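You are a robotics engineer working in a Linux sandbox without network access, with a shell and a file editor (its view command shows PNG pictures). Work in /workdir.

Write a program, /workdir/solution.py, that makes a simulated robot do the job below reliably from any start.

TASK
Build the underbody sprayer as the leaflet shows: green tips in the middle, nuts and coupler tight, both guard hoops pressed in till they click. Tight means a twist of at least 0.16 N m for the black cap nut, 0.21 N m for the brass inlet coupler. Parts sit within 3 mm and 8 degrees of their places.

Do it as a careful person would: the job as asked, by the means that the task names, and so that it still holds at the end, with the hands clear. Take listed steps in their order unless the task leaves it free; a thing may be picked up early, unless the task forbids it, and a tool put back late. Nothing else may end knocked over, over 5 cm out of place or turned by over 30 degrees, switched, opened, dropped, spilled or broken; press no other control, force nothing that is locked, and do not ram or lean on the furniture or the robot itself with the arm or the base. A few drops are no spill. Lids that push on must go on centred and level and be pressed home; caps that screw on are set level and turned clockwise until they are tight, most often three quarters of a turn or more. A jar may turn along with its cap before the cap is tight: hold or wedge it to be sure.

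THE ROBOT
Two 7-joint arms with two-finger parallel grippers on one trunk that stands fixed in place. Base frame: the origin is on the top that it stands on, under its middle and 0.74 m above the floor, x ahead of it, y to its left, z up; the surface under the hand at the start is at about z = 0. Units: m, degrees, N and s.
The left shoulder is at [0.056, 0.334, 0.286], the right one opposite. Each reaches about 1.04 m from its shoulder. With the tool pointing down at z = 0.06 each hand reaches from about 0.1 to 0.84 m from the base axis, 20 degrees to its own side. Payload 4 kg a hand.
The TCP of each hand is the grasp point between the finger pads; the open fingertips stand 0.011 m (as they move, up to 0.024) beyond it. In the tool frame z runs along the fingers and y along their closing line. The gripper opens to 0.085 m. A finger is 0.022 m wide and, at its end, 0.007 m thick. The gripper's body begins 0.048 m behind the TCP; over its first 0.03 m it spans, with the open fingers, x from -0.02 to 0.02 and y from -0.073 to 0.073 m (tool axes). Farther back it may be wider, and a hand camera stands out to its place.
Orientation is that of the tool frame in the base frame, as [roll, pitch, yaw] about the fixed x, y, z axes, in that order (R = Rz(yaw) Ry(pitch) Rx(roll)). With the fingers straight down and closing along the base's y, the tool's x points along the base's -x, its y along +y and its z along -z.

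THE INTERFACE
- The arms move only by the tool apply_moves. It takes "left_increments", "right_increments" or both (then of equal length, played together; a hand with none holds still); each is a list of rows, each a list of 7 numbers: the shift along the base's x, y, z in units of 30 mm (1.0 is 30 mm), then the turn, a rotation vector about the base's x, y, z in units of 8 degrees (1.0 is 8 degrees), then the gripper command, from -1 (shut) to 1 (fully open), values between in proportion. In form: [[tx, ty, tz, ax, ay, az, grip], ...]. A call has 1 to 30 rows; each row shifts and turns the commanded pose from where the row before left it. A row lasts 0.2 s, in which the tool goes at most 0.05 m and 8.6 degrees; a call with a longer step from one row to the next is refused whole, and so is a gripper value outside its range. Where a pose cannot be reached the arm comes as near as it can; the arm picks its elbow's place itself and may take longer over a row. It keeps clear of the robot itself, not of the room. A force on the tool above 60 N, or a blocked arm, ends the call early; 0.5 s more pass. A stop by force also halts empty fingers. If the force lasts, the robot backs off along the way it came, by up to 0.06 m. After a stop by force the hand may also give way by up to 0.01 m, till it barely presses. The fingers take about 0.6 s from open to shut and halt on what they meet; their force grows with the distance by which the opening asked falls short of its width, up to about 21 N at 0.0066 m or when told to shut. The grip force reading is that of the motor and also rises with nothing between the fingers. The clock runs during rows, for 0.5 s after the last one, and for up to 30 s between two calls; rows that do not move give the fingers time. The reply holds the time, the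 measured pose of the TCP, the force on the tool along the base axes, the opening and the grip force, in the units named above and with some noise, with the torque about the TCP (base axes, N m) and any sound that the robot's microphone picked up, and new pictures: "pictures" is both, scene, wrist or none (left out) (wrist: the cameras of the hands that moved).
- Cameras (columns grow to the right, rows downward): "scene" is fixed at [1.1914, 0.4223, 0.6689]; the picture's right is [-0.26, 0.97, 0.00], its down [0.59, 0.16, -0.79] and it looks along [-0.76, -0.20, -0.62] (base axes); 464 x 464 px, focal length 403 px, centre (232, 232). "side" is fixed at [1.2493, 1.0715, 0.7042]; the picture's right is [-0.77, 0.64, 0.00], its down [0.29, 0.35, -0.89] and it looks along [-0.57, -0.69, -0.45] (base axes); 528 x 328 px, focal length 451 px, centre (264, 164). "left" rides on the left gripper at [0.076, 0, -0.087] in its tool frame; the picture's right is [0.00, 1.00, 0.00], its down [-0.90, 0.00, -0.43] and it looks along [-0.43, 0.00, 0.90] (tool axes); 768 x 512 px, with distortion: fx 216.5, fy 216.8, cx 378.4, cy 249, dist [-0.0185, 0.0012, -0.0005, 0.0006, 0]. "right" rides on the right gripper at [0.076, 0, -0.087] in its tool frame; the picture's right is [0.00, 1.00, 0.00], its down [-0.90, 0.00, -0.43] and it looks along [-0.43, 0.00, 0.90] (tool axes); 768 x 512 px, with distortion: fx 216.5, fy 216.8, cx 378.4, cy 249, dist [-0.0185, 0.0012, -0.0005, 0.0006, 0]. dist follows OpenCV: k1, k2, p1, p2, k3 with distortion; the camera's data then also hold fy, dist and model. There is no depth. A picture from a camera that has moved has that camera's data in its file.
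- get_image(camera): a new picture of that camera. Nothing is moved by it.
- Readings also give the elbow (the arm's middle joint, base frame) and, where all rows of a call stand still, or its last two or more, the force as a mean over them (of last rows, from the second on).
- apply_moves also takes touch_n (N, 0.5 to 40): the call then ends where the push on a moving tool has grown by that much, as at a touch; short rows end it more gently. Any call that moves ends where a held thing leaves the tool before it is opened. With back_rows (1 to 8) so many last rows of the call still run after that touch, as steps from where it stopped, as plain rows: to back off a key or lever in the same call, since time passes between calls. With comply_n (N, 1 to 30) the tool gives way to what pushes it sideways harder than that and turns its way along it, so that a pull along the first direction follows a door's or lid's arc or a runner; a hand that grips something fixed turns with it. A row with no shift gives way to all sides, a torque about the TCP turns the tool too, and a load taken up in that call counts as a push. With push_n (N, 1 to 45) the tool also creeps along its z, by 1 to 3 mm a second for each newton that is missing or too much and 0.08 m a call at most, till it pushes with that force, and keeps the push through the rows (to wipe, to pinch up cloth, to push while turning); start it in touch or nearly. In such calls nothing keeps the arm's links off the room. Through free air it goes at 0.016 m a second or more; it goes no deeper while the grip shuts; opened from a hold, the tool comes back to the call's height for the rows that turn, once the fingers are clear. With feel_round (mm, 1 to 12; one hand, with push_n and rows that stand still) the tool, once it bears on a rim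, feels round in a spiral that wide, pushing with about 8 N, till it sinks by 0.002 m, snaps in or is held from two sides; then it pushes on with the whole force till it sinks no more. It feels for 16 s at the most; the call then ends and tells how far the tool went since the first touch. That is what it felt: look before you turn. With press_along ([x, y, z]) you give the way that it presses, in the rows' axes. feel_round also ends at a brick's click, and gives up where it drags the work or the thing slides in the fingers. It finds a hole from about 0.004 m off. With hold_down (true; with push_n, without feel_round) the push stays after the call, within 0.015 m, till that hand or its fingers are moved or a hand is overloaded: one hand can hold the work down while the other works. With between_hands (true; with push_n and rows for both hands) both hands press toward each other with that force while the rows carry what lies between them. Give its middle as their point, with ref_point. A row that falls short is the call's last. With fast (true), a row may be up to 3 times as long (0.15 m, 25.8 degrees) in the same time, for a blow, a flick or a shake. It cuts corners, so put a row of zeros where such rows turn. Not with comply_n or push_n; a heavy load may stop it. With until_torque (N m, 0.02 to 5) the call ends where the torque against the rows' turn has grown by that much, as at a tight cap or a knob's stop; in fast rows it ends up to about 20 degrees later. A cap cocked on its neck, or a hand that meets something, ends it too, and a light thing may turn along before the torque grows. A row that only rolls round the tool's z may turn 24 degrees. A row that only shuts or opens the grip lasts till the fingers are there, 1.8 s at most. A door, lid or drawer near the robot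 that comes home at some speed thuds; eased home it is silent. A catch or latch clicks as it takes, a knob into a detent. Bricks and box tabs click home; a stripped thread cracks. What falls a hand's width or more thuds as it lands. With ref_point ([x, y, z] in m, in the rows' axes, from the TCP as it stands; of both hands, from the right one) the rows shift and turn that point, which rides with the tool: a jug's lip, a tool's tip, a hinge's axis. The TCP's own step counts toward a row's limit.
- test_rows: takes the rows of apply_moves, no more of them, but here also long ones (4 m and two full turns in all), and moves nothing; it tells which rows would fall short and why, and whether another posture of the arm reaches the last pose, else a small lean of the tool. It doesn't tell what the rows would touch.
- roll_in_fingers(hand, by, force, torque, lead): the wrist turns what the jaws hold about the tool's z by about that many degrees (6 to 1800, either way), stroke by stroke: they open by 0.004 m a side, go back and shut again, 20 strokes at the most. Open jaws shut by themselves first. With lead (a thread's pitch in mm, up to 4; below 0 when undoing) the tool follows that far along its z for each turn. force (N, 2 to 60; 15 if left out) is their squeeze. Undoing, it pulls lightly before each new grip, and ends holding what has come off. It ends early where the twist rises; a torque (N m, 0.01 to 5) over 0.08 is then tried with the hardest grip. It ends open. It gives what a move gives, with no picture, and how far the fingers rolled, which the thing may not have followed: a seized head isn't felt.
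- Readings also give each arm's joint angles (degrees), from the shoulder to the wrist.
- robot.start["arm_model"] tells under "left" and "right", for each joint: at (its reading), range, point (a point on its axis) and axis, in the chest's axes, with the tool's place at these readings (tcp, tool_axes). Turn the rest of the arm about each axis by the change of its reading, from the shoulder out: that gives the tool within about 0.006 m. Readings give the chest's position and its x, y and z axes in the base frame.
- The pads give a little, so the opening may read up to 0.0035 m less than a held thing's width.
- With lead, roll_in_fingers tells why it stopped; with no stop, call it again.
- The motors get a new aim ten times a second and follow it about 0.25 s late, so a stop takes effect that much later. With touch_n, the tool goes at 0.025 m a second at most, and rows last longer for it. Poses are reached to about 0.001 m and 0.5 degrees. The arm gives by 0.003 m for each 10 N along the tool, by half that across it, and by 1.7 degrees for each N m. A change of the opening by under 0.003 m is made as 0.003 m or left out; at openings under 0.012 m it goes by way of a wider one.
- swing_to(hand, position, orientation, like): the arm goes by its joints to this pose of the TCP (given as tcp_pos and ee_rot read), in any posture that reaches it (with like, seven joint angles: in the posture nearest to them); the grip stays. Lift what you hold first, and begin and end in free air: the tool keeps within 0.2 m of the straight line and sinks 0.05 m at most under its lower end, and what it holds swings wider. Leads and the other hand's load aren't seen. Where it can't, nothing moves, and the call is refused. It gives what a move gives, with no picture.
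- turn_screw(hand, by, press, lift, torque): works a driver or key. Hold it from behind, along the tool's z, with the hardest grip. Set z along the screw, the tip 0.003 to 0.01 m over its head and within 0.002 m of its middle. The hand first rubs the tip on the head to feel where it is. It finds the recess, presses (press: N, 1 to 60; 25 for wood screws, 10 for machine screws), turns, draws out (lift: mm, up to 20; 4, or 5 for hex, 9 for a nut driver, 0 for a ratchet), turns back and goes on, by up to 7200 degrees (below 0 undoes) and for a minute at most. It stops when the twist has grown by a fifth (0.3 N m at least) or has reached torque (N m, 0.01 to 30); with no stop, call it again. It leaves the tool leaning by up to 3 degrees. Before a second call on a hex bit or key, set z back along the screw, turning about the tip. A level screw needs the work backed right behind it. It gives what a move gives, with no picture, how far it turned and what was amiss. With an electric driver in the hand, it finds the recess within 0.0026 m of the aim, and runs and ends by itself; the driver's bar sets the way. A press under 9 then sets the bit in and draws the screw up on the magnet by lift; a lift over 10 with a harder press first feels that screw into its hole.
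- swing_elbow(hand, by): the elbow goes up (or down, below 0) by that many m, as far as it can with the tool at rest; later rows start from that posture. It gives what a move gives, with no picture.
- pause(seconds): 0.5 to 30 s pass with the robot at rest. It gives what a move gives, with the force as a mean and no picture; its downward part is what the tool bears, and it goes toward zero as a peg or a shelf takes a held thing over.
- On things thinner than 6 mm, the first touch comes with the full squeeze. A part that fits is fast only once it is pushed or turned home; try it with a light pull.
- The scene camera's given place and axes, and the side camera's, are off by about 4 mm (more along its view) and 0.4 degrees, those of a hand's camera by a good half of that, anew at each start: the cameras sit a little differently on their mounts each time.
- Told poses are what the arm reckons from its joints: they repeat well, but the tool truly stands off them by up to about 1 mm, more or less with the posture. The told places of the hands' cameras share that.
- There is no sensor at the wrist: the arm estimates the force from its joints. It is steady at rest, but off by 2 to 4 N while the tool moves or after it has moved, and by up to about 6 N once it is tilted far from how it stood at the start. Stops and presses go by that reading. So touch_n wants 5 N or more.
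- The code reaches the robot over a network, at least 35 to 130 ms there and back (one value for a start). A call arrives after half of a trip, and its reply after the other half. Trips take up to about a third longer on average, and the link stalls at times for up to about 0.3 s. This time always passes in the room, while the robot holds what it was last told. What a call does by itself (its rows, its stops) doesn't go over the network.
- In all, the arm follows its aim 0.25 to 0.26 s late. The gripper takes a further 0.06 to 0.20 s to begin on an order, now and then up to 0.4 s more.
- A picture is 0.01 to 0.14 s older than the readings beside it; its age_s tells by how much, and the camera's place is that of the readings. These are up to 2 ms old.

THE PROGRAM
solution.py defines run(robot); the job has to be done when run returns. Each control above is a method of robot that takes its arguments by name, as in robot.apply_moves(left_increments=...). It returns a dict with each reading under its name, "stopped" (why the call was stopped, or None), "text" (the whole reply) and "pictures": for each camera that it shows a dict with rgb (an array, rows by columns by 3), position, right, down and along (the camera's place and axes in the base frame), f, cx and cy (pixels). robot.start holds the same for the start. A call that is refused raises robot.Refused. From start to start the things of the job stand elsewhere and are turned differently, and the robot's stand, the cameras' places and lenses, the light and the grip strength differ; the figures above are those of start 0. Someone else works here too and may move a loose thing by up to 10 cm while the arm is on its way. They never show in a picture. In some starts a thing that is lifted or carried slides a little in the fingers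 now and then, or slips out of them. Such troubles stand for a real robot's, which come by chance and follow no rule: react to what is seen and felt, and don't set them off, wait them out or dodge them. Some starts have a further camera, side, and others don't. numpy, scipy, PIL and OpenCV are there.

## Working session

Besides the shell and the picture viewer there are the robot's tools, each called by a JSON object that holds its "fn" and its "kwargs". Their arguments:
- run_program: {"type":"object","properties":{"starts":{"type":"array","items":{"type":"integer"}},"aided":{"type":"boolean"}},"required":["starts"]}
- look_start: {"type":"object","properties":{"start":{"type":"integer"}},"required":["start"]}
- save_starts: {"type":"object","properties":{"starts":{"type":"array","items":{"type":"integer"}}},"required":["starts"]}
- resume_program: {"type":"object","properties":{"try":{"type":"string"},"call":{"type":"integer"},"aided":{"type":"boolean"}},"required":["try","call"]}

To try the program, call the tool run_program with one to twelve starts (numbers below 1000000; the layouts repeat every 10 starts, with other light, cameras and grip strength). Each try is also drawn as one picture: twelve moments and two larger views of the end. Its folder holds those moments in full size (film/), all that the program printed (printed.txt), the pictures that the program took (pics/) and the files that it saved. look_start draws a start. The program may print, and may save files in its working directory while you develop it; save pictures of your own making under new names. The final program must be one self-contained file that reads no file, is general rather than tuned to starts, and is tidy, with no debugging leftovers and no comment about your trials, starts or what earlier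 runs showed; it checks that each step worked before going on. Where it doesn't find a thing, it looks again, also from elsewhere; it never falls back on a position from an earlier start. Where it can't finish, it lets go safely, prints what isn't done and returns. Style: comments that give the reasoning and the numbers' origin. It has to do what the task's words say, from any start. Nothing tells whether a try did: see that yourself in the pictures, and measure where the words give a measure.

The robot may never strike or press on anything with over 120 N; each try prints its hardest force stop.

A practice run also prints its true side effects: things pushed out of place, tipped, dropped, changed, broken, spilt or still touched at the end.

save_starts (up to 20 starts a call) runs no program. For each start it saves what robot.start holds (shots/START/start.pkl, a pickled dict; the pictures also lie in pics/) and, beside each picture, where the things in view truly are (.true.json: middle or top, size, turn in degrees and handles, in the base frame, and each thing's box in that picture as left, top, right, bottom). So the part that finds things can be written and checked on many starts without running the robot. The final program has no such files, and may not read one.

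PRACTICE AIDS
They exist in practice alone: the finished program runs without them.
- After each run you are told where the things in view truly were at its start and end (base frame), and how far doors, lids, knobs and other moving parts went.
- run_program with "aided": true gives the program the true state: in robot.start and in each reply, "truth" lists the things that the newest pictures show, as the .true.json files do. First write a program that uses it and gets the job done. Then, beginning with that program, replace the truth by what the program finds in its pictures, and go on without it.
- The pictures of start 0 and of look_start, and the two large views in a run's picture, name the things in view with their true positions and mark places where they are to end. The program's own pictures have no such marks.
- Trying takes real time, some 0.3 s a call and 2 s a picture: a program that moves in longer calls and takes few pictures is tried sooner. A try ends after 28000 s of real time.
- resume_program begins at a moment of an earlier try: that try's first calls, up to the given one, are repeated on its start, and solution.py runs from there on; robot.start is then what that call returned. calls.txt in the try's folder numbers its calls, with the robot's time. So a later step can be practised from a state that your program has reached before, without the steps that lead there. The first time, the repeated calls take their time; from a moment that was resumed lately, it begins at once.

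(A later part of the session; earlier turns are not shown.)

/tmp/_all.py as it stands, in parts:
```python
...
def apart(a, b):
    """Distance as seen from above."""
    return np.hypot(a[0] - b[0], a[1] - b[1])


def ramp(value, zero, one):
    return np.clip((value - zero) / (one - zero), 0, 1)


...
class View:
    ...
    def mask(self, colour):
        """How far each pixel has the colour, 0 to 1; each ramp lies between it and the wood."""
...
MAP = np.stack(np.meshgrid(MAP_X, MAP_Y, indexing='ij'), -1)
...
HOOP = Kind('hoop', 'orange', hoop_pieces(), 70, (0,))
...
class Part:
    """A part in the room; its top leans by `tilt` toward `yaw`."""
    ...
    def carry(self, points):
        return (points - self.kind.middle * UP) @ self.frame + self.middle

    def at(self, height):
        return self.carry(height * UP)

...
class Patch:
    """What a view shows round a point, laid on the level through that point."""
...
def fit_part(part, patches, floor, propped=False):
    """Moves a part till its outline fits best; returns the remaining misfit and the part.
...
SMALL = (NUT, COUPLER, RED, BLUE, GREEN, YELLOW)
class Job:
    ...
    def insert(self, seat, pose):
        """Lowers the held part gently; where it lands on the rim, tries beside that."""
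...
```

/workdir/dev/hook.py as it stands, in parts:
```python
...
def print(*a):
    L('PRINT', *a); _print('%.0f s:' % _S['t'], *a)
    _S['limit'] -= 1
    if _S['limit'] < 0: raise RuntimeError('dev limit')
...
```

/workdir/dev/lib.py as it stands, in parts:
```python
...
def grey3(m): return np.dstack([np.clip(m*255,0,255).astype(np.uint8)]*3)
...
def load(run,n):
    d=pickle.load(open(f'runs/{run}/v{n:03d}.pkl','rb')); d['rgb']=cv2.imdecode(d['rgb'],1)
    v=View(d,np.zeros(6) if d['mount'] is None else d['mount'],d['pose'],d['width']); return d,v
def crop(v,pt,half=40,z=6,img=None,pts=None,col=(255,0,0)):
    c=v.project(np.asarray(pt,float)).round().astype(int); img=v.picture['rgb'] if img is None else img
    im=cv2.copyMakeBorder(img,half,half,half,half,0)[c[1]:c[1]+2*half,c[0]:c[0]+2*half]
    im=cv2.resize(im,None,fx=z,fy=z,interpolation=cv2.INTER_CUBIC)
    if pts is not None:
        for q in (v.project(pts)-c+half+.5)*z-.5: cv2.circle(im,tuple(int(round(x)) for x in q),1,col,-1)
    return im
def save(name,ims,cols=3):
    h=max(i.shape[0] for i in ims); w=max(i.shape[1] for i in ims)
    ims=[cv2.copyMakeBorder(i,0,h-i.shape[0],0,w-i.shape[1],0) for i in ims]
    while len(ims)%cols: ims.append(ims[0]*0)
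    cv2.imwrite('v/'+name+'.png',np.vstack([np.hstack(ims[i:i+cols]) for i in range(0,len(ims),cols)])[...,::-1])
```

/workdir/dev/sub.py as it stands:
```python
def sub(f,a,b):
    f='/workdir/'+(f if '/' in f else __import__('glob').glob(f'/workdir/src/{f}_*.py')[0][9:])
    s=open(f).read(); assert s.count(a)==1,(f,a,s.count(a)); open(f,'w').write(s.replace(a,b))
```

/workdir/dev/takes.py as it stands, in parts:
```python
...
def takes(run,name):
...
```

```bash
cd /workdir && cat src/7_caps.py src/8_job.py
```

```text
# ---------------------------------------------------------------- screwing

PITCH = 0.002 / 360                      # of the threads, for each degree
TIGHT = {NUT: 0.16, COUPLER: 0.21}       # N m, from the task


class Screwing:
    """Screws a cap down stroke by stroke. It meets its seat after 780 to 1200 degrees.

    There the fingers slip round it, at a twist that rises to about 0.4 N m once in 30 degrees.
    That is tight enough, and too little to strip the thread.
    """

    def __init__(self, arm, seat, cap, tilt):
        self.arm, self.seat, self.cap, self.tilt = arm, seat, cap, tilt
        self.idle = []   # readings of the twist while there is none

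    def pose(self, yaw, further=0.0):
        sunk = min((self.seat.turned + further) * PITCH, self.seat.rest - self.seat.home)
        return raised(standing_pose(self.cap, yaw, self.tilt), -sunk)

    def turn(self, by, row=20.0, **options):
        """Turns the hand clockwise about the cap's axis; shut, it follows the thread down."""
        start, shut = self.arm.aim[3], self.arm.opening == 0
        steps = np.linspace(0, by, int(abs(by) / (row + 0.1)) + 2)[1:]
        self.arm.follow([self.pose(start - step, shut * step) for step in steps],
                        fast=row > 8, **options)
        self.seat.turned += shut * (start - self.arm.aim[3])

    def feel(self):
        """Twists on through 30 degrees; returns the mean and the highest twist that it held.

        One reading is off by up to 0.1 N m, so only means of several count.
        """
        twists = []
        while len(twists) < 12 and (len(twists) != 4 or np.mean(twists) > 0.05):
            self.turn(2.5)
            twists.append(self.arm.twist - np.mean(self.idle))
        return np.mean(twists), np.convolve(twists, np.ones(3) / 3, 'valid').max()

    def run(self, first, last):
        """Begins with the open fingers round the cap, at yaw `first`."""
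        arm, seat, before = self.arm, self.seat, 0.0
        for stroke in range(round(2000 / (first - last))):
            self.idle.append(arm.twist)
            arm.take_hold(self.cap.kind, STANDING[self.cap.kind.family][0])
            self.idle.append(arm.twist)
            if seat.turned > 700:
                # A cap that runs free takes under 0.03 N m, one on its seat 0.2 in the mean.
                mean, peak = self.feel()
                if peak > TIGHT[seat.kind] and (mean > 0.17 or min(mean, before) > 0.1):
                    self.turn(35, row=7)   # makes sure of one whole slip on the seat
                    return
                before = mean
            if stroke == 0:   # pressed, so that the thread takes
                self.turn(min(arm.aim[3] - last, 120), row=7.5, push_n=5)
            elif seat.turned < 600:
                self.turn(arm.aim[3] - last)
            else:
                self.turn(arm.aim[3] - last, until_torque=0.3)
            arm.grip(0.041)
            self.idle.append(arm.twist)
            self.turn(arm.aim[3] - first)
        raise Trouble(f'the {seat.kind.name} does not get tight')


# ---------------------------------------------------------------- the job

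# A part counts as inside its seat once it is no more than this above its rest.
SLACK = {'strainer': 0.010, 'tip': 0.003, 'nut': 0.0025, 'coupler': 0.0025, 'hoop': 0.007}
# Where to try again (mm, in the tool's x and y). The fingers centre a part along y only.
NUDGES = [(0, 0), (1, 0), (-1, 0), (0, 1), (0, -1), (2.2, 0), (-2.2, 0)]
SMALL = (NUT, COUPLER, RED, BLUE, GREEN, YELLOW)


class Job:
    def __init__(self, robot):
        self.arm, self.bench = Arm(robot), Bench()
        self.mount = None     # the hand camera's error, once it is measured
        self.surveys = 0
        self.surveyed = ()    # the kinds whose places are known
        self.bar_known = False
        self.held = None      # the grasp whose part is in the fingers
        self.inside = None    # that part's middle, in the tool's frame
        self.load = np.zeros((0, 4))   # and its outline, as balls

    # -------- moving and looking

    def balls(self):
        opening = round(max(self.arm.opening, self.arm.width), 3)
        return np.vstack([hand_balls(opening, opening), self.load])

    def slipped(self):
        return self.held and self.arm.width < self.held.width - 0.0045

    def check_hold(self):
        if self.slipped():
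            raise Trouble(f'the {self.held.part.kind.name} slipped out of the fingers')

    def travel(self, goal, **options):
        self.arm.go(*self.bench.route(self.arm.aim, goal, self.balls()), **options)
        self.check_hold()

    def unwind(self):
        """Rises over the leaflet's top and takes a roomy posture again, if there is need."""
        arm = self.arm
        if arm.wound_up:
            arm.move(within_reach(raised(arm.aim, max(0.33 - arm.aim[2], 0))))
            arm.unwind()
            self.check_hold()

    def view(self):
        mount = np.zeros(6) if self.mount is None else self.mount
        return View(self.arm.picture(), mount, self.arm.pose, self.arm.width)

    def look_at(self, point, yaw, tilt, height=0.16):
        """Puts the camera straight over a point, or as near to that as there is room for."""
        axes, rods = rot(yaw, np.clip(tilt, -7, 21)), self.bench.rods()
        for higher, aside in sorted(product(np.arange(0, 0.25, 0.02), np.arange(0, 0.11, 0.025)), key=sum):
            eye = point + (height + higher) * UP + aside * heading(yaw)
            pose = within_reach(make_pose(eye - axes @ CAMERA, axes))
            if (self.bench.clearance(pose, self.balls(), rods) > 0.018
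                    and apart(wrist_and_elbow(pose)[0], SHOULDER) > 0.12):
                break
        self.travel(pose, rest=1)
        return self.view()

    def look_at_seat(self, seat, yaw, tilt):
        middle = self.bench.mounted(seat).middle
        return self.look_at(np.r_[middle[:2], seat.entry], yaw, tilt, 0.24 if seat.kind is HOOP else 0.16)

    def survey(self, kinds):
        """Finds the bar and the parts of these kinds afresh, each time from other places."""
        bench, views = self.bench, []
        shift = 0.03 * heading(137 * self.surveys) * (self.surveys > 0)
        self.surveys += 1
        self.unwind()
        if not self.held:
            self.arm.opening = OPEN   # the fingers hide least so
        if self.mount is None:
            for pose in (0.35, 0.22, 0.33, 0, 0, 0), (0.45, 0.17, 0.33, -70, 0, 0):
                self.arm.go(np.r_[shift, 0, 0, 0] + pose, rest=1)
                views.append(self.view())
            bench.read_fixtures(views)

        # Three sides of the bar show its place and, the first time, how the camera sits.
        middle = np.r_[bench.bar[:2], 0] + shift
        close = [self.look_at(middle + 0.07 * heading(yaw), yaw, tilt, 0.29)
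                 for yaw, tilt in ((-75, 0), (65, 0), (0, 5))]
        views += close
        mounts = np.outer([0, -5, 5], np.eye(6)[2]) if self.mount is None else [()]
        bar, mount, share = best_fit(close, bench.bar_edges(), search(views, BAR_PATTERN), mounts=mounts)
        if share < (0.45 if self.mount is None else 0.25):   # a good fit has 0.7, or 0.5 later on
            raise Trouble('the bar is not clearly seen')
        bench.bar, self.bar_known = bar, True
        if self.mount is None:
            self.mount = mount
            for view in views:
                view.aim(mount)
        if kinds:
            views += self.view_hoops(views, shift) if HOOP in kinds else self.view_tray(views, shift)
            bench.leaflet = search(views, LEAFLET_PATTERN)
            bench.read_parts(views, kinds)
            if bench.missing():
                bench.read_parts(views + self.view_beside_bar(shift), kinds)
            self.surveyed = kinds

    def view_tray(self, views, shift):
        points = np.r_[self.bench.tray[:2], 0] + shift + [(-0.02, y, 0) for y in (-0.16, 0, 0.15)]
        close = [self.look_at(point, bearing(point) / 2, 8, 0.24) for point in points]
        # Only the rings tell the tray's two long sides apart, so both ways round are tried.
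        tray, _, share = best_fit(views + close, TRAY_EDGES, search(views + close, TRAY_PATTERN), (0, 180))
        if share < 0.2:
            raise Trouble('the tray is not clearly seen')
        self.bench.tray = tray
        return close

    def view_beside_bar(self, shift):
        """Looks along both sides of the bar, where a part that fell may lie hidden."""
        spots = [(x, 0.09 * side, 0) for side in (-1, 1) for x in side * np.array([-0.2, 0, 0.2])]
        return [self.look_at(point, bearing(point), 0, 0.26) for point in placed(spots, self.bench.bar) + shift]

    def view_hoops(self, views, shift):
        """Looks closely where the other views show the most orange, leaving out a fitted hoop."""
        for seat, view in product(self.bench.steps[-1], views):
            if seat.filled:
                view.hide(view.project(self.bench.mounted(seat).carry(HOOP.rims).reshape(-1, 3)))
        orange = cv2.GaussianBlur(level_map(views, 'orange', 0.08), (0, 0), 10)
        middle = np.r_[MAP.reshape(-1, 2)[(orange * self.bench.top).argmax()], 0] + shift
        return [self.look_at(middle + step, max(yaw, bearing(middle) - 60), -7, 0.31)
                for step, yaw in (((0.1, 0.02, 0), -75), ((0, -0.07, 0), -90), ((0.05, 0, 0), -30))]

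    # -------- taking and setting down

    def reach_for(self, kind, pose, opening):
        """Lowers the open fingers round a part."""
        arm = self.arm
        arm.opening = opening
        self.travel(raised(pose, HOVER))
        if arm.move(raised(pose, 0.004), pose, step=0.005, touch_n=8):
            if arm.pose[2] > pose[2] + 0.004:
                raise Trouble(f'the fingers met something beside the {kind.name}')
            arm.go(raised(arm.aim, 0.001))

    def replan(self, grasp):
        better = plan(self.bench, grasp.part, grasp.seat, like=grasp.pose)
        if not better:
            raise Trouble(f'the {grasp.part.kind.name} is out of reach')
        return better

    def take(self, grasp):
        """Looks, grips and lifts. Does nothing more if the part lies otherwise than was thought."""
        arm, bench, part = self.arm, self.bench, grasp.part
        self.unwind()
        arm.opening = max(grasp.opening, 0.04)
        above = self.look_at(part.middle, *grasp.pose[3:5], 0.19 if part.kind is HOOP else 0.16)
        bench.refresh(part, above)
        grasp = self.replan(grasp)
        self.travel(raised(grasp.pose, HOVER), rest=1)

        # A second view tells how it lies, and that nobody has moved it meanwhile.
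        found = bench.identify(part, [above, self.view()])
        if found.score < 0.55 or apart(found.middle, part.middle) > 0.006:
            raise Trouble(f'the {part.kind.name} is not where it was')
        if not (found.upright and part.upright):
            surprise = abs(found.tilt - part.tilt) > 20
            part.middle, part.yaw, part.tilt = found.middle, found.yaw, found.tilt
            if surprise:
                return
            grasp = self.replan(grasp)
        self.reach_for(part.kind, grasp.pose, grasp.opening)
        arm.take_hold(part.kind, grasp.width)

        pose, axes = arm.pose, rot(*arm.pose[3:])
        self.held, self.inside = replace(grasp, pose=pose), (part.middle - pose[:3]) @ axes * [1, 0, 1]
        rims = part.carry(part.kind.rims[:, ::4].reshape(-1, 3))
        self.load = np.c_[(rims - pose[:3]) @ axes, np.zeros(len(rims))]
        bench.loose.remove(part)
        arm.go(raised(arm.aim, 0.02), raised(arm.aim, HOVER), step=0.008)
        self.check_hold()

    def carrying(self, part, axes):
        """The pose that brings the held part to where `part` is."""
        return make_pose(part.middle - axes @ self.inside, axes)

    def let_go(self):
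        self.arm.grip(self.arm.width + 0.008)
        self.held, self.load = None, self.load[:0]

    def rise(self):
        self.arm.go(raised(self.arm.aim, 0.012), raised(self.arm.aim, HOVER), step=0.015)

    def give_up_hold(self):
        """Decides to set the held part down as it was, to be gripped afresh."""
        held = self.held
        way = 1 if abs(wrap(held.pose[3] - held.part.yaw)) < 90 else -1
        _, held.goal, held.axes = plan_setting_down(
            self.bench, held.part, free_spots(self.bench, held.part), held.part.tilt,
            held.pose[4], way, self.inside, held.balls)
        if not held.goal:
            held.goal, held.axes = held.part, rot(*held.pose[3:])

    def set_down(self):
        goal, pose = self.held.goal, self.carrying(self.held.goal, self.held.axes)
        self.travel(raised(pose, HOVER))
        if not self.arm.move(raised(pose, 0.008), step=0.005, touch_n=8):
            self.arm.move(raised(pose, -0.002), step=0.001, touch_n=5)
        self.check_hold()
        self.let_go()
        self.bench.loose.append(goal)
        self.rise()

    # -------- putting parts in

    def put(self):
        """Sets the held part in its seat and lets go."""
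        seat, (tilt, roll) = self.held.seat, self.held.pose[4:]
        yaws = seat_yaws(self.bench, seat, 7 * round(tilt / 7))
        if not yaws:
            return self.give_up_hold()
        _, first, _ = working_range(self.bench, seat)
        yaw = min(yaws, key=lambda other: abs(other - first))
        if seat.kind is HOOP:   # in line with the sockets, the hoop would hide one of them
            goal = self.bench.locate(seat, self.look_at_seat(seat, yaw - 45 * np.sign(yaw), 0))
            yaw = min(yaws_for(goal), key=lambda other: abs(other - yaw))
        else:
            goal = self.bench.locate(seat, self.look_at_seat(seat, yaw, tilt))
        self.arm.clicked = False
        if not self.insert(seat, self.carrying(goal, rot(yaw, tilt, roll))):
            self.give_up_hold()
            raise Trouble(f'the {seat.kind.name} would not go in')
        self.let_go()
        seat.filled, seat.turned = True, 0.0
        self.rise()

    def insert(self, seat, pose):
        """Lowers the held part gently; where it lands on the rim, tries beside that."""
        def inside():
            self.check_hold()
            return arm.pose[2] - pose[2] < SLACK[seat.kind.family]

        arm, over = self.arm, raised(pose, seat.entry - seat.rest + 0.004)
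        cap = seat.kind in (NUT, COUPLER)
        self.travel(raised(over, 0.016))
        for x, y in NUDGES[:3] if cap else NUDGES:
            nudge = np.r_[placed([x * MM, y * MM, 0], (0, 0, pose[3])), 0, 0, 0]
            # The stop comes 0.3 s late, so slow rows keep the push under 10 N.
            if not arm.move(over + nudge, step=0.004, touch_n=8):
                arm.move(raised(pose, -0.002) + nudge, step=0.0012, touch_n=6)
            # A cap has under 1 mm of play, but sits firmly enough in the fingers to be guided in.
            for feeling in ({}, {'feel_round': 4}) if cap else ():
                if not inside():
                    arm.follow([arm.aim] * 10, push_n=7, **feeling)
            if inside():
                return True
            over[2] = max(over[2], arm.pose[2] + 0.003)
            arm.go(np.r_[arm.aim[:2], over[2:]], step=0.005)
        self.rise()
        return False

    def finish(self, seat):
        """Sees that the part is in its seat, then screws a cap tight or presses a hoop home."""
        tilt, yaw, last = working_range(self.bench, seat)
        part = self.bench.see_mounted(seat, self.look_at_seat(seat, yaw, tilt))
        if not part:
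            seat.filled = False
            raise Trouble(f'the {seat.kind.name} is not seen in its seat')
        if seat.rest > seat.home:
            seat.failures += 1   # until it has worked
            width = STANDING[seat.kind.family][0]
            if seat.kind is HOOP:
                yaw = min(yaws_for(part), key=lambda other: abs(other - yaw))
                self.reach_for(HOOP, standing_pose(part, yaw, tilt), width + 0.016)
                self.arm.take_hold(HOOP, width)
                self.press()
            else:
                screwing = Screwing(self.arm, seat, part, tilt)
                self.reach_for(seat.kind, screwing.pose(yaw), width + 0.012)
                screwing.run(yaw, last)
            seat.done = True
            self.let_go()
            self.rise()
            self.bar_known = False   # the bar is light, and screwing drags it a little
        seat.done = True

    def press(self):
        """Presses a hoop home. Its clips take at about 25 N, and the arm gives 0.6 mm for each."""
        arm, start = self.arm, self.arm.aim
        for force in 30, 40:
            arm.move(raised(start, -0.03), step=0.0012, touch_n=force)
            arm.move(np.r_[start[:2], arm.pose[2], start[3:]], step=0.005)   # eases off
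            if arm.clicked:
                return
        raise Trouble('the hoop did not click')

    # -------- the steps

    def next_grasp(self, seats):
        """The easiest grasp for any of the empty seats; standing parts go first and make room."""
        grasps = []
        for kind in dict.fromkeys(seat.kind for seat in seats):
            seat = max((seat for seat in seats if seat.kind is kind),
                       key=lambda seat: apart(self.bench.mounted(seat).middle, SHOULDER))
            grasps += [plan(self.bench, part, seat) for part in self.bench.loose if part.kind is kind]
        if any(grasps):
            return min(filter(None, grasps), key=lambda grasp: grasp.cost + 6 * bool(grasp.goal))

        # A part that is nowhere else may have dropped into its seat, or been overlooked there.
        for seat in seats:
            tilt, yaw, _ = working_range(self.bench, seat)
            seat.filled = bool(self.bench.see_mounted(seat, self.look_at_seat(seat, yaw, tilt)))
        raise Trouble(f'no {seats[0].kind.name} is found within reach')

    def advance(self, seats):
        """Does the next thing toward finishing these seats."""
        filled = [seat for seat in seats if seat.filled]
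        if self.held and self.held.goal:
            self.set_down()
        elif filled:
            self.finish(filled[0])
        elif self.held and self.held.seat in seats:
            self.put()
        elif self.held:
            self.give_up_hold()
        elif seats[0].kind not in self.surveyed:
            self.survey((HOOP,) if seats[0].kind is HOOP else SMALL)
        elif not self.bar_known:
            self.survey(())
        else:
            self.take(self.next_grasp(seats))

    def get_clear(self):
        """Opens the fingers unless they carry something, and rises."""
        arm = self.arm
        arm.aim = arm.pose
        if arm.opening == 0 and (self.slipped() or not self.held):
            self.let_go()
        arm.move(raised(arm.aim, 0.02), within_reach(raised(arm.aim, 0.07)), step=0.015)

    def recover(self, seats):
        """After any trouble nothing is taken for granted, least of all the bar's place."""
        self.get_clear()
        self.surveyed = ()
        self.survey(() if self.held else (HOOP,) if seats[0].kind is HOOP else SMALL)

    def build(self):
        troubles, lost = 0, False
        for _ in range(250):
            seats = self.bench.open_seats()
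            if not seats or troubles > 16:
                break
            try:
                if lost:
                    self.recover(seats)
                else:
                    self.advance(seats)
                lost = False
            except (Trouble, self.arm.robot.Refused) as trouble:
                print(f'Trying again: {trouble}.')
                troubles, lost = troubles + 1, True

    def withdraw(self):
        """Sets down what is still held, and lifts the hand clear of everything."""
        try:
            self.get_clear()
            if self.held:
                self.give_up_hold()
                self.set_down()
        except (Trouble, self.arm.robot.Refused) as trouble:
            print(f'While clearing the hand: {trouble}.')
        self.arm.move(within_reach(raised(self.arm.aim, max(0.3 - self.arm.aim[2], 0))))


def run(robot):
    job = Job(robot)
    job.arm.get_ready()
    job.build()
    job.withdraw()
    for seat in job.bench.seats:
        if not seat.done:
            state = 'is in its seat but not known to be fast' if seat.filled else 'is not fitted'
            print(f'Not done: one {seat.kind.name} {state}.')
    if all(seat.done for seat in job.bench.seats):
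        print('The sprayer is built.')
```

```bash
cd /workdir && cat mk.sh dev/hook.py dev/lib.py dev/sub.py dev/lg.sh dev/takes.py; ls; ls runs 2>/dev/null | tail -20
```

```text
#!/bin/bash
# mk.sh [extra files]: builds solution.py; with "final" without the hooks
cd /workdir
if [ "$1" = final ]; then cat src/[0-9]_*.py > solution.py; else cat src/[0-9]_*.py dev/hook.py "$@" > solution.py; fi
python3 -m py_compile solution.py && wc -l solution.py


# ======== development hooks
import pickle as _pk, time as _time, traceback as _tb
np.set_printoptions(precision=4, suppress=True, linewidth=250)
_log = open('log.txt', 'w'); _S = {'n': 0, 't': 0, 'calls': 0}
_print = print
def L(*a):
    _log.write('%6.1f ' % _S['t'] + ' '.join(str(b) for b in a) + '\n'); _log.flush()
_S['limit'] = 10
def print(*a):
    L('PRINT', *a); _print('%.0f s:' % _S['t'], *a)
    _S['limit'] -= 1
    if _S['limit'] < 0: raise RuntimeError('dev limit')
def _mm(p): return ' '.join('%.1f' % v for v in np.asarray(p) * ([1000] * 3 + [1] * 3)[:len(p)])
def _part(p): return '%s [%s] yaw %.0f tilt %.0f score %.2f' % (p.kind.name, _mm(p.middle), wrap(p.yaw), p.tilt, p.score)
def _grasp(g): return 'None' if not g else '%s pose [%s] open %.1f cost %.1f' % (_part(g.part), _mm(g.pose), g.opening * 1000, g.cost) + (' -> %s tool %s' % (_part(g.goal), make_pose(np.zeros(3), g.axes)[3:].round()) if g.goal else '')
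class _Robot:
    def __init__(s, r): s.r = r; s.start = r.start; s.Refused = r.Refused
    def __getattr__(s, name):
        f = getattr(s.r, name)
        def call(**kw):
            _S['calls'] += 1
            r = f(**kw)
            if name == 'get_image':
                _S['truth'] = r.get('truth'); return r
            _S['t'] = r['time_s']; e = r['left_ee_rot']
            rows = kw.get('left_increments', [])
            extra = [l for l in r['text'].split('\n') if not l.startswith(('left', 'right', 'chest', 'time_s', 'truth', 'stopped', 'pictures')) and l.strip()]
            L('  #%d' % _S['calls'], name[:5], len(rows), {k: v for k, v in kw.items() if 'incr' not in k} or '', 'p [%s]' % _mm([*r['left_tcp_pos'], e[2], -e[1], wrap(e[0] - 180)]), 'F', r['left_ft_force'], 'Mz', r['left_moment'][2], 'w %.1f' % (r['left_grip_width'] * 1000), 'J', [round(j) for j in r['left_joint angles']], 'ez %.2f' % r['left_elbow'][2], ('STOP ' + r['stopped'][:110]) if r['stopped'] else '', ' | '.join(x[:160] for x in extra if not (r['stopped'] and r['stopped'][:30] in x)))
            return r
        return call
def _wrap(owner, name, after=None, before=None):
    g = globals(); f = getattr(owner, name) if owner else g[name]
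    def w(*a, **k):
        if before: before(*a, **k)
        r = f(*a, **k)
        if after: after(r, *a, **k)
        return r
    setattr(owner, name, w) if owner else g.__setitem__(name, w)
def _saveview(v, job):
    d = dict(v.picture); d.update(pose=job.arm.pose, width=job.arm.width, mount=job.mount, truth=_S.get('truth'), inside=job.inside if job.held else None, held=job.held.part.kind.name if job.held else None, bar=job.bench.bar, tray=job.bench.tray)
    d['rgb'] = cv2.imencode('.png', d['rgb'])[1]
    _pk.dump(d, open('v%03d.pkl' % _S['n'], 'wb')); L('VIEW', _S['n']); _S['n'] += 1
    if job.held and job.bench.top is not None:
        ax = rot(*job.arm.pose[3:]); mid = job.arm.pose[:3] + ax @ job.inside; tr = ''
        c = [t for t in _S.get('truth') or [] if job.held.part.kind.family in t['name']]
        if c:
            t = min(c, key=lambda t: np.linalg.norm(t['centre'] - mid))
            p0 = job.held.part; half = {'strainer': .0155, 'tip': .011, 'nut': .0125, 'coupler': .026, 'hoop': .049}[p0.kind.family]
            ctr = job.arm.pose[:3] + ax @ (job.inside + (p0.at(half) - p0.middle) @ rot(*job.held.pose[3:]))
            tr = 'TRUE off %s tilt %s' % (_mm((t['centre'] - ctr) @ rot(job.arm.pose[3])), t['tilt'])
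        if job.held.part.upright:
            p = replace(job.held.part, middle=mid, yaw=job.held.part.yaw + job.arm.pose[3] - job.held.pose[3])
            _, f = _fit(p, [Patch(v, p.kind, p.middle, job.bench.top)], p.at(0)[2])
            L('INHAND', p.kind.name, 'shift', _mm((f.middle - p.middle) @ rot(job.arm.pose[3])), 'score %.2f' % f.score, tr)
_fit = fit_part
_wrap(Job, 'view', _saveview)
_wrap(Job, 'survey', lambda r, j, *a: [L('SURVEY bar', j.bench.bar, 'tray', j.bench.tray, 'leaflet', j.bench.leaflet, 'mount', j.mount)] + [L('   ', _part(p)) for p in j.bench.loose])
_wrap(Job, 'take', before=lambda j, g: L('TAKE', _grasp(g), 'for', g.seat.spot))
_wrap(Job, 'replan', lambda r, *a: L('REPLAN', _grasp(r)))
_wrap(Job, 'put', before=lambda j: L('PUT', j.held.seat.kind.name, j.held.seat.spot))
_wrap(Job, 'finish', lambda r, j, s: L('DONE', s.kind.name, s.spot, 'turned %.0f' % s.turned))
_wrap(Job, 'insert', lambda r, j, s, p: L('INSERTED', r, 'above rest %.1f' % ((j.arm.pose[2] - p[2]) * 1000), 'nudge', _mm(j.arm.pose[:2] - p[:2])))
_wrap(Screwing, 'feel', lambda r, s: L('FEEL mean %.2f peak %.2f zero %.2f sd %.2f turned %.0f' % (*r, np.mean(s.idle), np.std(s.idle), s.seat.turned)))
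_wrap(Screwing, 'run', before=lambda s, a, b: L('SCREW', s.tilt, a, b))
_wrap(Job, 'set_down', before=lambda j: L('SETDOWN', _part(j.held.goal)))
_wrap(Bench, 'locate', lambda r, b, s, v: L('LOCATE', _part(r), 'off bar model', _mm(r.middle - b.mounted(s).middle)))
_wrap(Bench, 'see_mounted', lambda r, b, s, v: L('SEEN', r and _part(r)))
_wrap(None, 'fit_edges', lambda r, v, e, *a, **k: len(v) == 1 and L('edges', len(e), r[0], 'share %.2f' % r[2]))
_wrap(None, 'best_fit', lambda r, v, e, *a, **k: L('best', len(e), r[0], r[1], 'share %.2f' % r[2]))
_wrap(None, 'identify', lambda r, s, v, *a: len(v) == 2 and L('identify', _part(r)))
_run = run
def run(robot):
    t0 = _time.time()
    try:
        _run(_Robot(robot))
    except Exception:
        L(_tb.format_exc()); _print(_tb.format_exc()[-700:])
    _print('wall %.0f s, sim %.0f s, %d pictures' % (_time.time() - t0, _S['t'], _S['n']))
import sys,glob,pickle,time
sys.path[:0]=['dev','.']
import numpy as np
np.set_printoptions(precision=3,suppress=True,linewidth=200)
from geo import tile,dots
_src=''.join(open(f).read() for f in sorted(glob.glob('src/[0-9]_*.py')))
open('/tmp/_all.py','w').write(_src)
exec(compile(_src,'/tmp/_all.py','exec'))
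def pics(run,pat='m*'): return [pickle.load(open(f,'rb')) for f in sorted(glob.glob(f'{run}/{pat}.pkl'))]
def grey3(m): return np.dstack([np.clip(m*255,0,255).astype(np.uint8)]*3)
def truths(P):
    T={}
    for p in P:
        for t in p['truth'] or []: T[(t['name'],tuple(t['centre']))]=t
    return list(T.values())

def old_view(p,m,w=.085):
    C=np.array([p['right'],p['down'],p['along']]).T; T=np.array([[0,1,0],[-.9026,0,-.4305],[-.4305,0,.9026]]).T
    R=Rotation.from_matrix(C@T.T).as_matrix(); return View(p,m,make_pose(p['position']-R@CAMERA,R),w)

def load(run,n):
    d=pickle.load(open(f'runs/{run}/v{n:03d}.pkl','rb')); d['rgb']=cv2.imdecode(d['rgb'],1)
    v=View(d,np.zeros(6) if d['mount'] is None else d['mount'],d['pose'],d['width']); return d,v
def crop(v,pt,half=40,z=6,img=None,pts=None,col=(255,0,0)):
    c=v.project(np.asarray(pt,float)).round().astype(int); img=v.picture['rgb'] if img is None else img
    im=cv2.copyMakeBorder(img,half,half,half,half,0)[c[1]:c[1]+2*half,c[0]:c[0]+2*half]
    im=cv2.resize(im,None,fx=z,fy=z,interpolation=cv2.INTER_CUBIC)
    if pts is not None:
        for q in (v.project(pts)-c+half+.5)*z-.5: cv2.circle(im,tuple(int(round(x)) for x in q),1,col,-1)
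    return im
def save(name,ims,cols=3):
    h=max(i.shape[0] for i in ims); w=max(i.shape[1] for i in ims)
    ims=[cv2.copyMakeBorder(i,0,h-i.shape[0],0,w-i.shape[1],0) for i in ims]
    while len(ims)%cols: ims.append(ims[0]*0)
    cv2.imwrite('v/'+name+'.png',np.vstack([np.hstack(ims[i:i+cols]) for i in range(0,len(ims),cols)])[...,::-1])
def sub(f,a,b):
    f='/workdir/'+(f if '/' in f else __import__('glob').glob(f'/workdir/src/{f}_*.py')[0][9:])
    s=open(f).read(); assert s.count(a)==1,(f,a,s.count(a)); open(f,'w').write(s.replace(a,b))
#!/bin/bash
# lg.sh run from to : compact log
awk -v a=$2 -v b=$3 '$1+0>=a && $1+0<=b' /workdir/runs/$1/log.txt | sed -e 's/ apply//' -e 's/ J \[[^]]*\] ez [0-9.]*//' -e "s/'//g" -e 's/  */ /g' | cut -c1-${4:-200}
exec(open('dev/lib.py').read())
import re
runs=sorted(r[5:] for r in glob.glob('runs/01[35]_*'))
def takes(run,name):
    out=[];want=None
    for l in open(f'runs/{run}/log.txt'):
        m=re.match(r' *([\d.]+) TAKE '+name+r' \[([^]]*)\] yaw (\S+) tilt (\S+)',l)
        if m: want=(np.array(m[2].split(),float)/1000,float(m[3]),float(m[4]))
        m=re.match(r' *([\d.]+) VIEW (\d+)',l)
        if m and want: out.append((int(m[2]),*want)); want=None
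    return out
__pycache__
dev
mk.sh
pics
runs
shots
solution.py
src
start0
truth_list.py
v
009_start6
010_start0
010_start6
011_start0
012_start0
013_start31
013_start33
013_start37
013_start39
014_start39
015_start40
015_start41
015_start42
015_start43
015_start44
015_start45
015_start46
015_start47
015_start48
015_start49
```

```bash
cd /workdir && cat dev/tips.py dev/t_tips.py; cat > /tmp/e1.py <<'E'
import sys; sys.path.insert(0,'dev')
from sub import sub
sub('2',"""        \"\"\"In bright light a hoop's top washes out, so warm glare beside orange counts too.\"\"\"
        orange = ramp(self.u, 0.22, 0.42) * ramp(-self.v, 0.2, 0.35) * ramp(self.light, 0.35, 0.5)
        beside = cv2.dilate(orange, np.ones((17, 17))) > 0.25
        return np.maximum(orange, self.glare * beside * ramp(self.u, 0.08, 0.16))
""","""        \"\"\"In bright light a hoop's top washes out, so warm glare beside orange counts too.\"\"\"
        orange = ramp(self.u, 0.22, 0.42) * ramp(-self.v, 0.2, 0.35) * ramp(self.light, 0.35, 0.5)
        pale = np.maximum(ramp(self.u, 0.19, 0.26) * ramp(self.light, 0.9, 1.05),
                          ramp(self.u, 0.08, 0.16) * self.glare)
        return np.maximum(orange, pale * (cv2.dilate(orange, np.ones((17, 17))) > 0.25))
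""")
sub('2',"ramp(-v - 1.2 * u, 0.25, 0.65) * ramp(u, -0.25, -0.1)","ramp(-v - 1.2 * u, 0.18, 0.45) * ramp(u, -0.25, -0.1)")
E
python3 /tmp/e1.py; grep -h "identify orange" runs/015_start40/log.txt | head -20; grep -h "identify yellow" runs/015_start41/log.txt | head
```

```text
exec(open('dev/lib.py').read())
import re
run,fam,a,b=sys.argv[1],sys.argv[2],float(sys.argv[3]),float(sys.argv[4]); n=None
for l in open(f'runs/{run}/log.txt'):
    m=re.match(r' *([\d.]+) VIEW (\d+)',l)
    if m: n=int(m[2])
    m=re.match(r' *([\d.]+) (identify|SETDOWN|PUT|PRINT|TAKE|   ) ?(.*)',l)
    if m and a<=float(m[1])<=b and fam in m[3]:
        t=''
        k=re.search(r'\[([^]]*)\] yaw (\S+) tilt (\S+)',m[3])
        if m[2]=='TAKE' and '->' not in l: continue
        if m[2]=='   ' and k[3]=='0': continue
        if m[2] in('identify','   '):
            d=pickle.load(open(f'runs/{run}/v{n:03d}.pkl','rb')); p=np.array(k[1].split(),float)/1000
            c=min([t for t in d['truth'] if fam in t['name']],key=lambda t:np.linalg.norm(t['centre']-p)); t='v%d TRUE %s %s %s'%(n,c['centre'],c['yaw'],c['tilt'])
            if k[3]=='0' and c['tilt']==0: continue
        print(m[1],m[2],re.sub(r' open.*->',' ->',m[3]).replace(' score 0.00','')[:150],t)
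exec(open('dev/lib.py').read())
import re
def cases():
    for run in ('013_start31','013_start33','013_start39'):
        n=None
        for l in open(f'runs/{run}/log.txt'):
            m=re.match(r' *([\d.]+) VIEW (\d+)',l)
            if m: n=int(m[2])
            m=re.match(r' *([\d.]+) identify (\w+) (\w+) \[([^]]*)\] .*score (.*)',l)
            if m and float(m[5])>.5 and m[3] in sys.argv[1]:
                yield run,n,m[2],m[3],np.array(m[4].split(),float)/1000
KINDS={k.name:k for k in SMALL+(HOOP,)}
top=np.ones(MAP.shape[:2],np.uint8)
for run,n,col,fam,p in cases():
    (d0,v0),(d1,v1)=load(run,n-1),load(run,n)
    c=min([t for t in d1['truth'] if fam in t['name']],key=lambda t:np.linalg.norm(t['centre']-p))
    if c['tilt']==0 and len(sys.argv)<3: continue
    floor=TRAY_FLOOR*MM*in_tray(p,d1['tray'])
    t=time.time(); f=identify(Part(KINDS[col+' '+fam],p+[.002,-.001,0]),[v0,v1],top,floor)
    print(run[-2:],n,col,'floor',floor,'tilt %.0f true %d'%(f.tilt,c['tilt']),'yaw %.0f'%wrap(f.yaw),'off',((f.middle-c['centre'])*1000).round(1),'score %.2f'%f.score,'%.1fs'%(time.time()-t))
 193.0 identify yellow tip [742.2 340.8 11.0] yaw 0 tilt 0 score 0.76
```

```bash
cd /workdir && cat > dev/t_scores.py <<'E'
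exec(open('dev/takes.py').read())
KINDS={k.name:k for k in SMALL+(HOOP,)}
top=np.ones(MAP.shape[:2],np.uint8)
for name in sys.argv[1:]:
  for run in runs:
    row=[]
    for n,mid,yaw,tilt in takes(run,name)[:6]:
        if tilt: continue
        d,v=load(run,n); k=KINDS[name]
        part=Part(k,mid,yaw,tilt); fl=part.at(0)[2]
        _,f=fit_part(part,[Patch(v,k,mid,top)],fl)
        c=[t for t in d['truth'] or [] if k.family in t['name']]
        e=min([apart(t['centre'],f.middle) for t in c]+[.099])*1000
        row.append('%.2f/%.1f'%(f.score,e))
    print(name,run,' '.join(row))
E
python3 dev/t_scores.py 'orange hoop' 'yellow tip'
```

```text
orange hoop 013_start31 
orange hoop 013_start33 
orange hoop 013_start37 
orange hoop 013_start39 0.88/1.1 0.87/99.0
orange hoop 015_start40 0.72/50.1 0.72/49.9 0.69/49.7 0.72/49.9 0.72/50.0 0.73/49.9
orange hoop 015_start41 
orange hoop 015_start42 0.83/50.2 0.82/0.3
orange hoop 015_start43 0.87/50.2 0.85/0.7
orange hoop 015_start44 0.87/49.8 0.87/0.7
orange hoop 015_start45 0.85/0.6 0.86/99.0
orange hoop 015_start46 0.88/1.0 0.86/99.0
orange hoop 015_start47 0.81/50.1 0.81/1.7
orange hoop 015_start48 
orange hoop 015_start49 0.87/0.3 0.86/99.0
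yellow tip 013_start31 0.81/1.3 0.90/0.9
yellow tip 013_start33 0.91/1.6 0.64/0.7
yellow tip 013_start37 
yellow tip 013_start39 0.92/1.2 0.92/1.1
yellow tip 015_start40 0.87/1.6 0.89/1.5
yellow tip 015_start41 0.79/1.4 0.81/0.7 0.81/0.8 0.80/0.5 0.80/0.8 0.81/0.8
yellow tip 015_start42 0.90/0.9 0.91/1.0
yellow tip 015_start43 0.90/1.2 0.90/1.3 0.90/1.4
yellow tip 015_start44 0.90/1.6 0.80/3.0
yellow tip 015_start45 0.90/0.9 0.90/0.7
yellow tip 015_start46 0.83/1.8 0.89/1.3
yellow tip 015_start47 0.87/1.2 0.90/1.3
yellow tip 015_start48 
yellow tip 015_start49 0.92/0.7 0.92/0.7
```

```bash
cd /workdir && cat > /tmp/t.py <<'E'
exec(open('dev/takes.py').read())
top=np.ones(MAP.shape[:2],np.uint8)
ims=[]
for run,name,i in ('015_start40','orange hoop',0),('015_start47','orange hoop',0),('015_start44','yellow tip',1),('015_start41','yellow tip',1),('013_start33','yellow tip',1):
    n,mid,yaw,tilt=takes(run,name)[i]; d,v=load(run,n); k={k.name:k for k in SMALL+(HOOP,)}[name]
    part=Part(k,mid,yaw,tilt); _,f=fit_part(part,[Patch(v,k,mid,top)],part.at(0)[2])
    h,z=(100,2) if k is HOOP else (25,8)
    pts=f.carry(k.rims[:,::3].reshape(-1,3))
    ims.append(np.vstack([crop(v,mid,h,z),crop(v,mid,h,z,grey3(v.mask(k.colour)),pts)]))
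save('a',ims,5)
E
python3 /tmp/t.py
```

```text
(no output)
```

View /workdir/v/a.png

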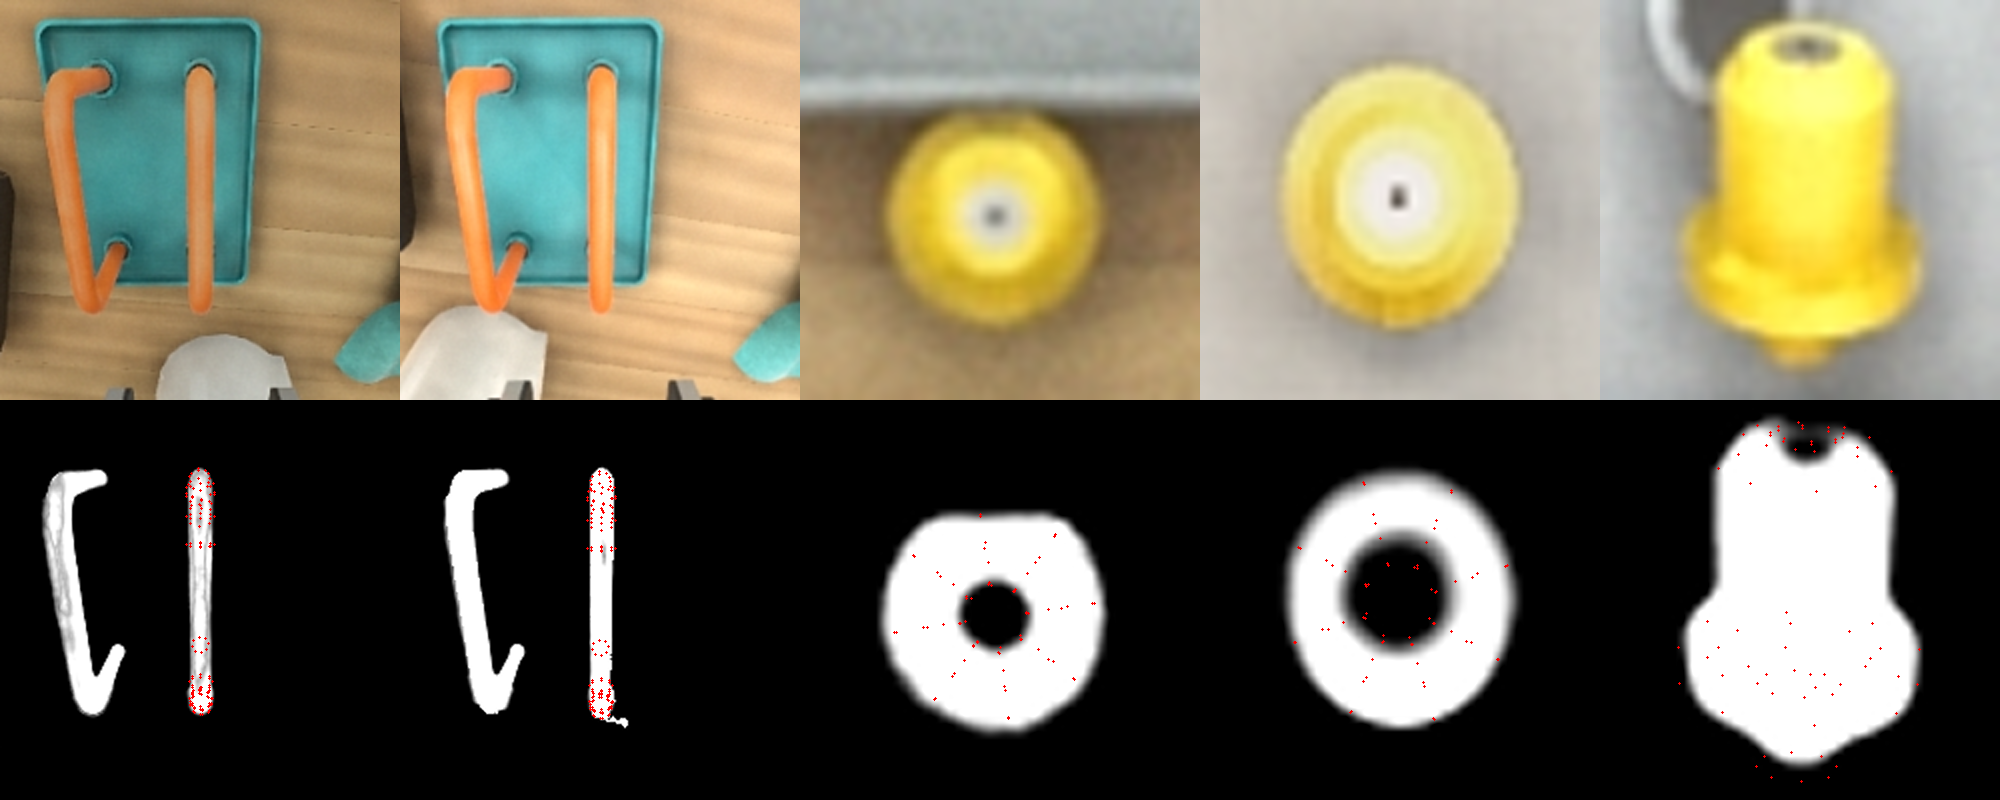

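```bash
cd /workdir && grep -n "yellow tip" runs/015_start44/log.txt | cut -c1-190 | head -30; cat > /tmp/t.py <<'E'
exec(open('dev/takes.py').read())
n,mid,yaw,tilt=takes('015_start44','yellow tip')[1]; d,v=load('015_start44',n)
print(n,mid,[t for t in d['truth'] if 'tip' in t['name']])
E
python3 /tmp/t.py
```

```text
35:  35.7     yellow tip [721.7 171.6 15.0] yaw 0 tilt 0 score 0.78
36:  35.7     yellow tip [746.6 319.6 11.0] yaw 0 tilt 0 score 0.70
74:  68.7     yellow tip [746.8 319.5 11.0] yaw 0 tilt 0 score 0.70
75:  68.7     yellow tip [722.4 171.4 15.0] yaw 0 tilt 0 score 0.75
273: 275.6 TAKE yellow tip [721.7 172.6 15.0] yaw 0 tilt 0 score 0.75 pose [721.7 172.6 38.8 -10.0 0.0 0.0] open 22.5 cost 0.1 for (132, -12)
277: 279.0 REPLAN yellow tip [721.6 171.6 15.0] yaw 0 tilt 0 score 0.75 pose [721.6 171.6 38.8 -10.0 0.0 0.0] open 22.5 cost 0.1
280: 280.5 identify yellow tip [721.3 171.8 15.0] yaw 0 tilt 0 score 0.80
285: 287.9 PUT yellow tip (132, -12)
288: 290.1 INHAND yellow tip shift -0.9 -0.7 -0.0 score 0.83 TRUE off 0.7 0.9 -1.2 tilt 0
290: 290.1 LOCATE yellow tip [536.2 156.2 91.5] yaw -9 tilt 0 score 0.00 off bar model -0.4 0.2 0.0
299: 299.1 SEEN yellow tip [536.1 156.6 91.5] yaw -9 tilt 0 score 0.78
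300: 299.1 DONE yellow tip (132, -12) turned 0
301: 299.1 TAKE yellow tip [746.2 318.9 11.0] yaw 0 tilt 0 score 0.70 pose [746.2 324.7 35.8 -90.0 14.0 0.0] open 22.5 cost 1.6 for (-132, -12)
305: 302.3 REPLAN yellow tip [746.7 320.0 11.0] yaw 0 tilt 0 score 0.70 pose [746.7 325.8 35.8 -90.0 14.0 0.0] open 22.5 cost 1.6
308: 303.7 identify yellow tip [746.6 320.1 11.0] yaw 0 tilt 0 score 0.85
313: 311.6 PUT yellow tip (-132, -12)
316: 317.8 INHAND yellow tip shift 0.5 -0.8 -0.0 score 0.88 TRUE off 1.0 -0.2 0.4 tilt 1
318: 317.8 LOCATE yellow tip [275.2 194.9 91.5] yaw -9 tilt 0 score 0.00 off bar model -0.3 -0.5 0.0
327: 328.2 SEEN yellow tip [276.5 196.6 91.5] yaw -9 tilt 0 score 0.81
328: 328.2 DONE yellow tip (-132, -12) turned 0
346: 344.5 SEEN yellow tip [536.1 156.6 91.5] yaw -9 tilt 0 score 0.77
693: 743.7 SEEN yellow tip [277.1 200.4 91.5] yaw -9 tilt 0 score 0.81
48 [0.746 0.319 0.011] [{'name': 'yellow spray tip', 'centre': [0.747, 0.317, 0.011], 'size': [0.019, 0.019, 0.022], 'yaw': 8.0, 'tilt': 0, 'foot_top_z': [0.0, 0.022]}, {'name': 'green spray tip', 'centre': [0.451, 0.168, 0.091], 'size': [0.019, 0.019, 0.022], 'yaw': -97.0, 'tilt': 0, 'foot_top_z': [0.08, 0.102]}, {'name': 'green spray tip', 'centre': [0.361, 0.183, 0.091], 'size': [0.019, 0.019, 0.022], 'yaw': -100.0, 'tilt': 0, 'foot_top_z': [0.08, 0.102]}, {'name': 'yellow spray tip', 'centre': [0.536, 0.155, 0.091], 'size': [0.019, 0.019, 0.022], 'yaw': -100.0, 'tilt': 0, 'foot_top_z': [0.08, 0.102]}]
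```

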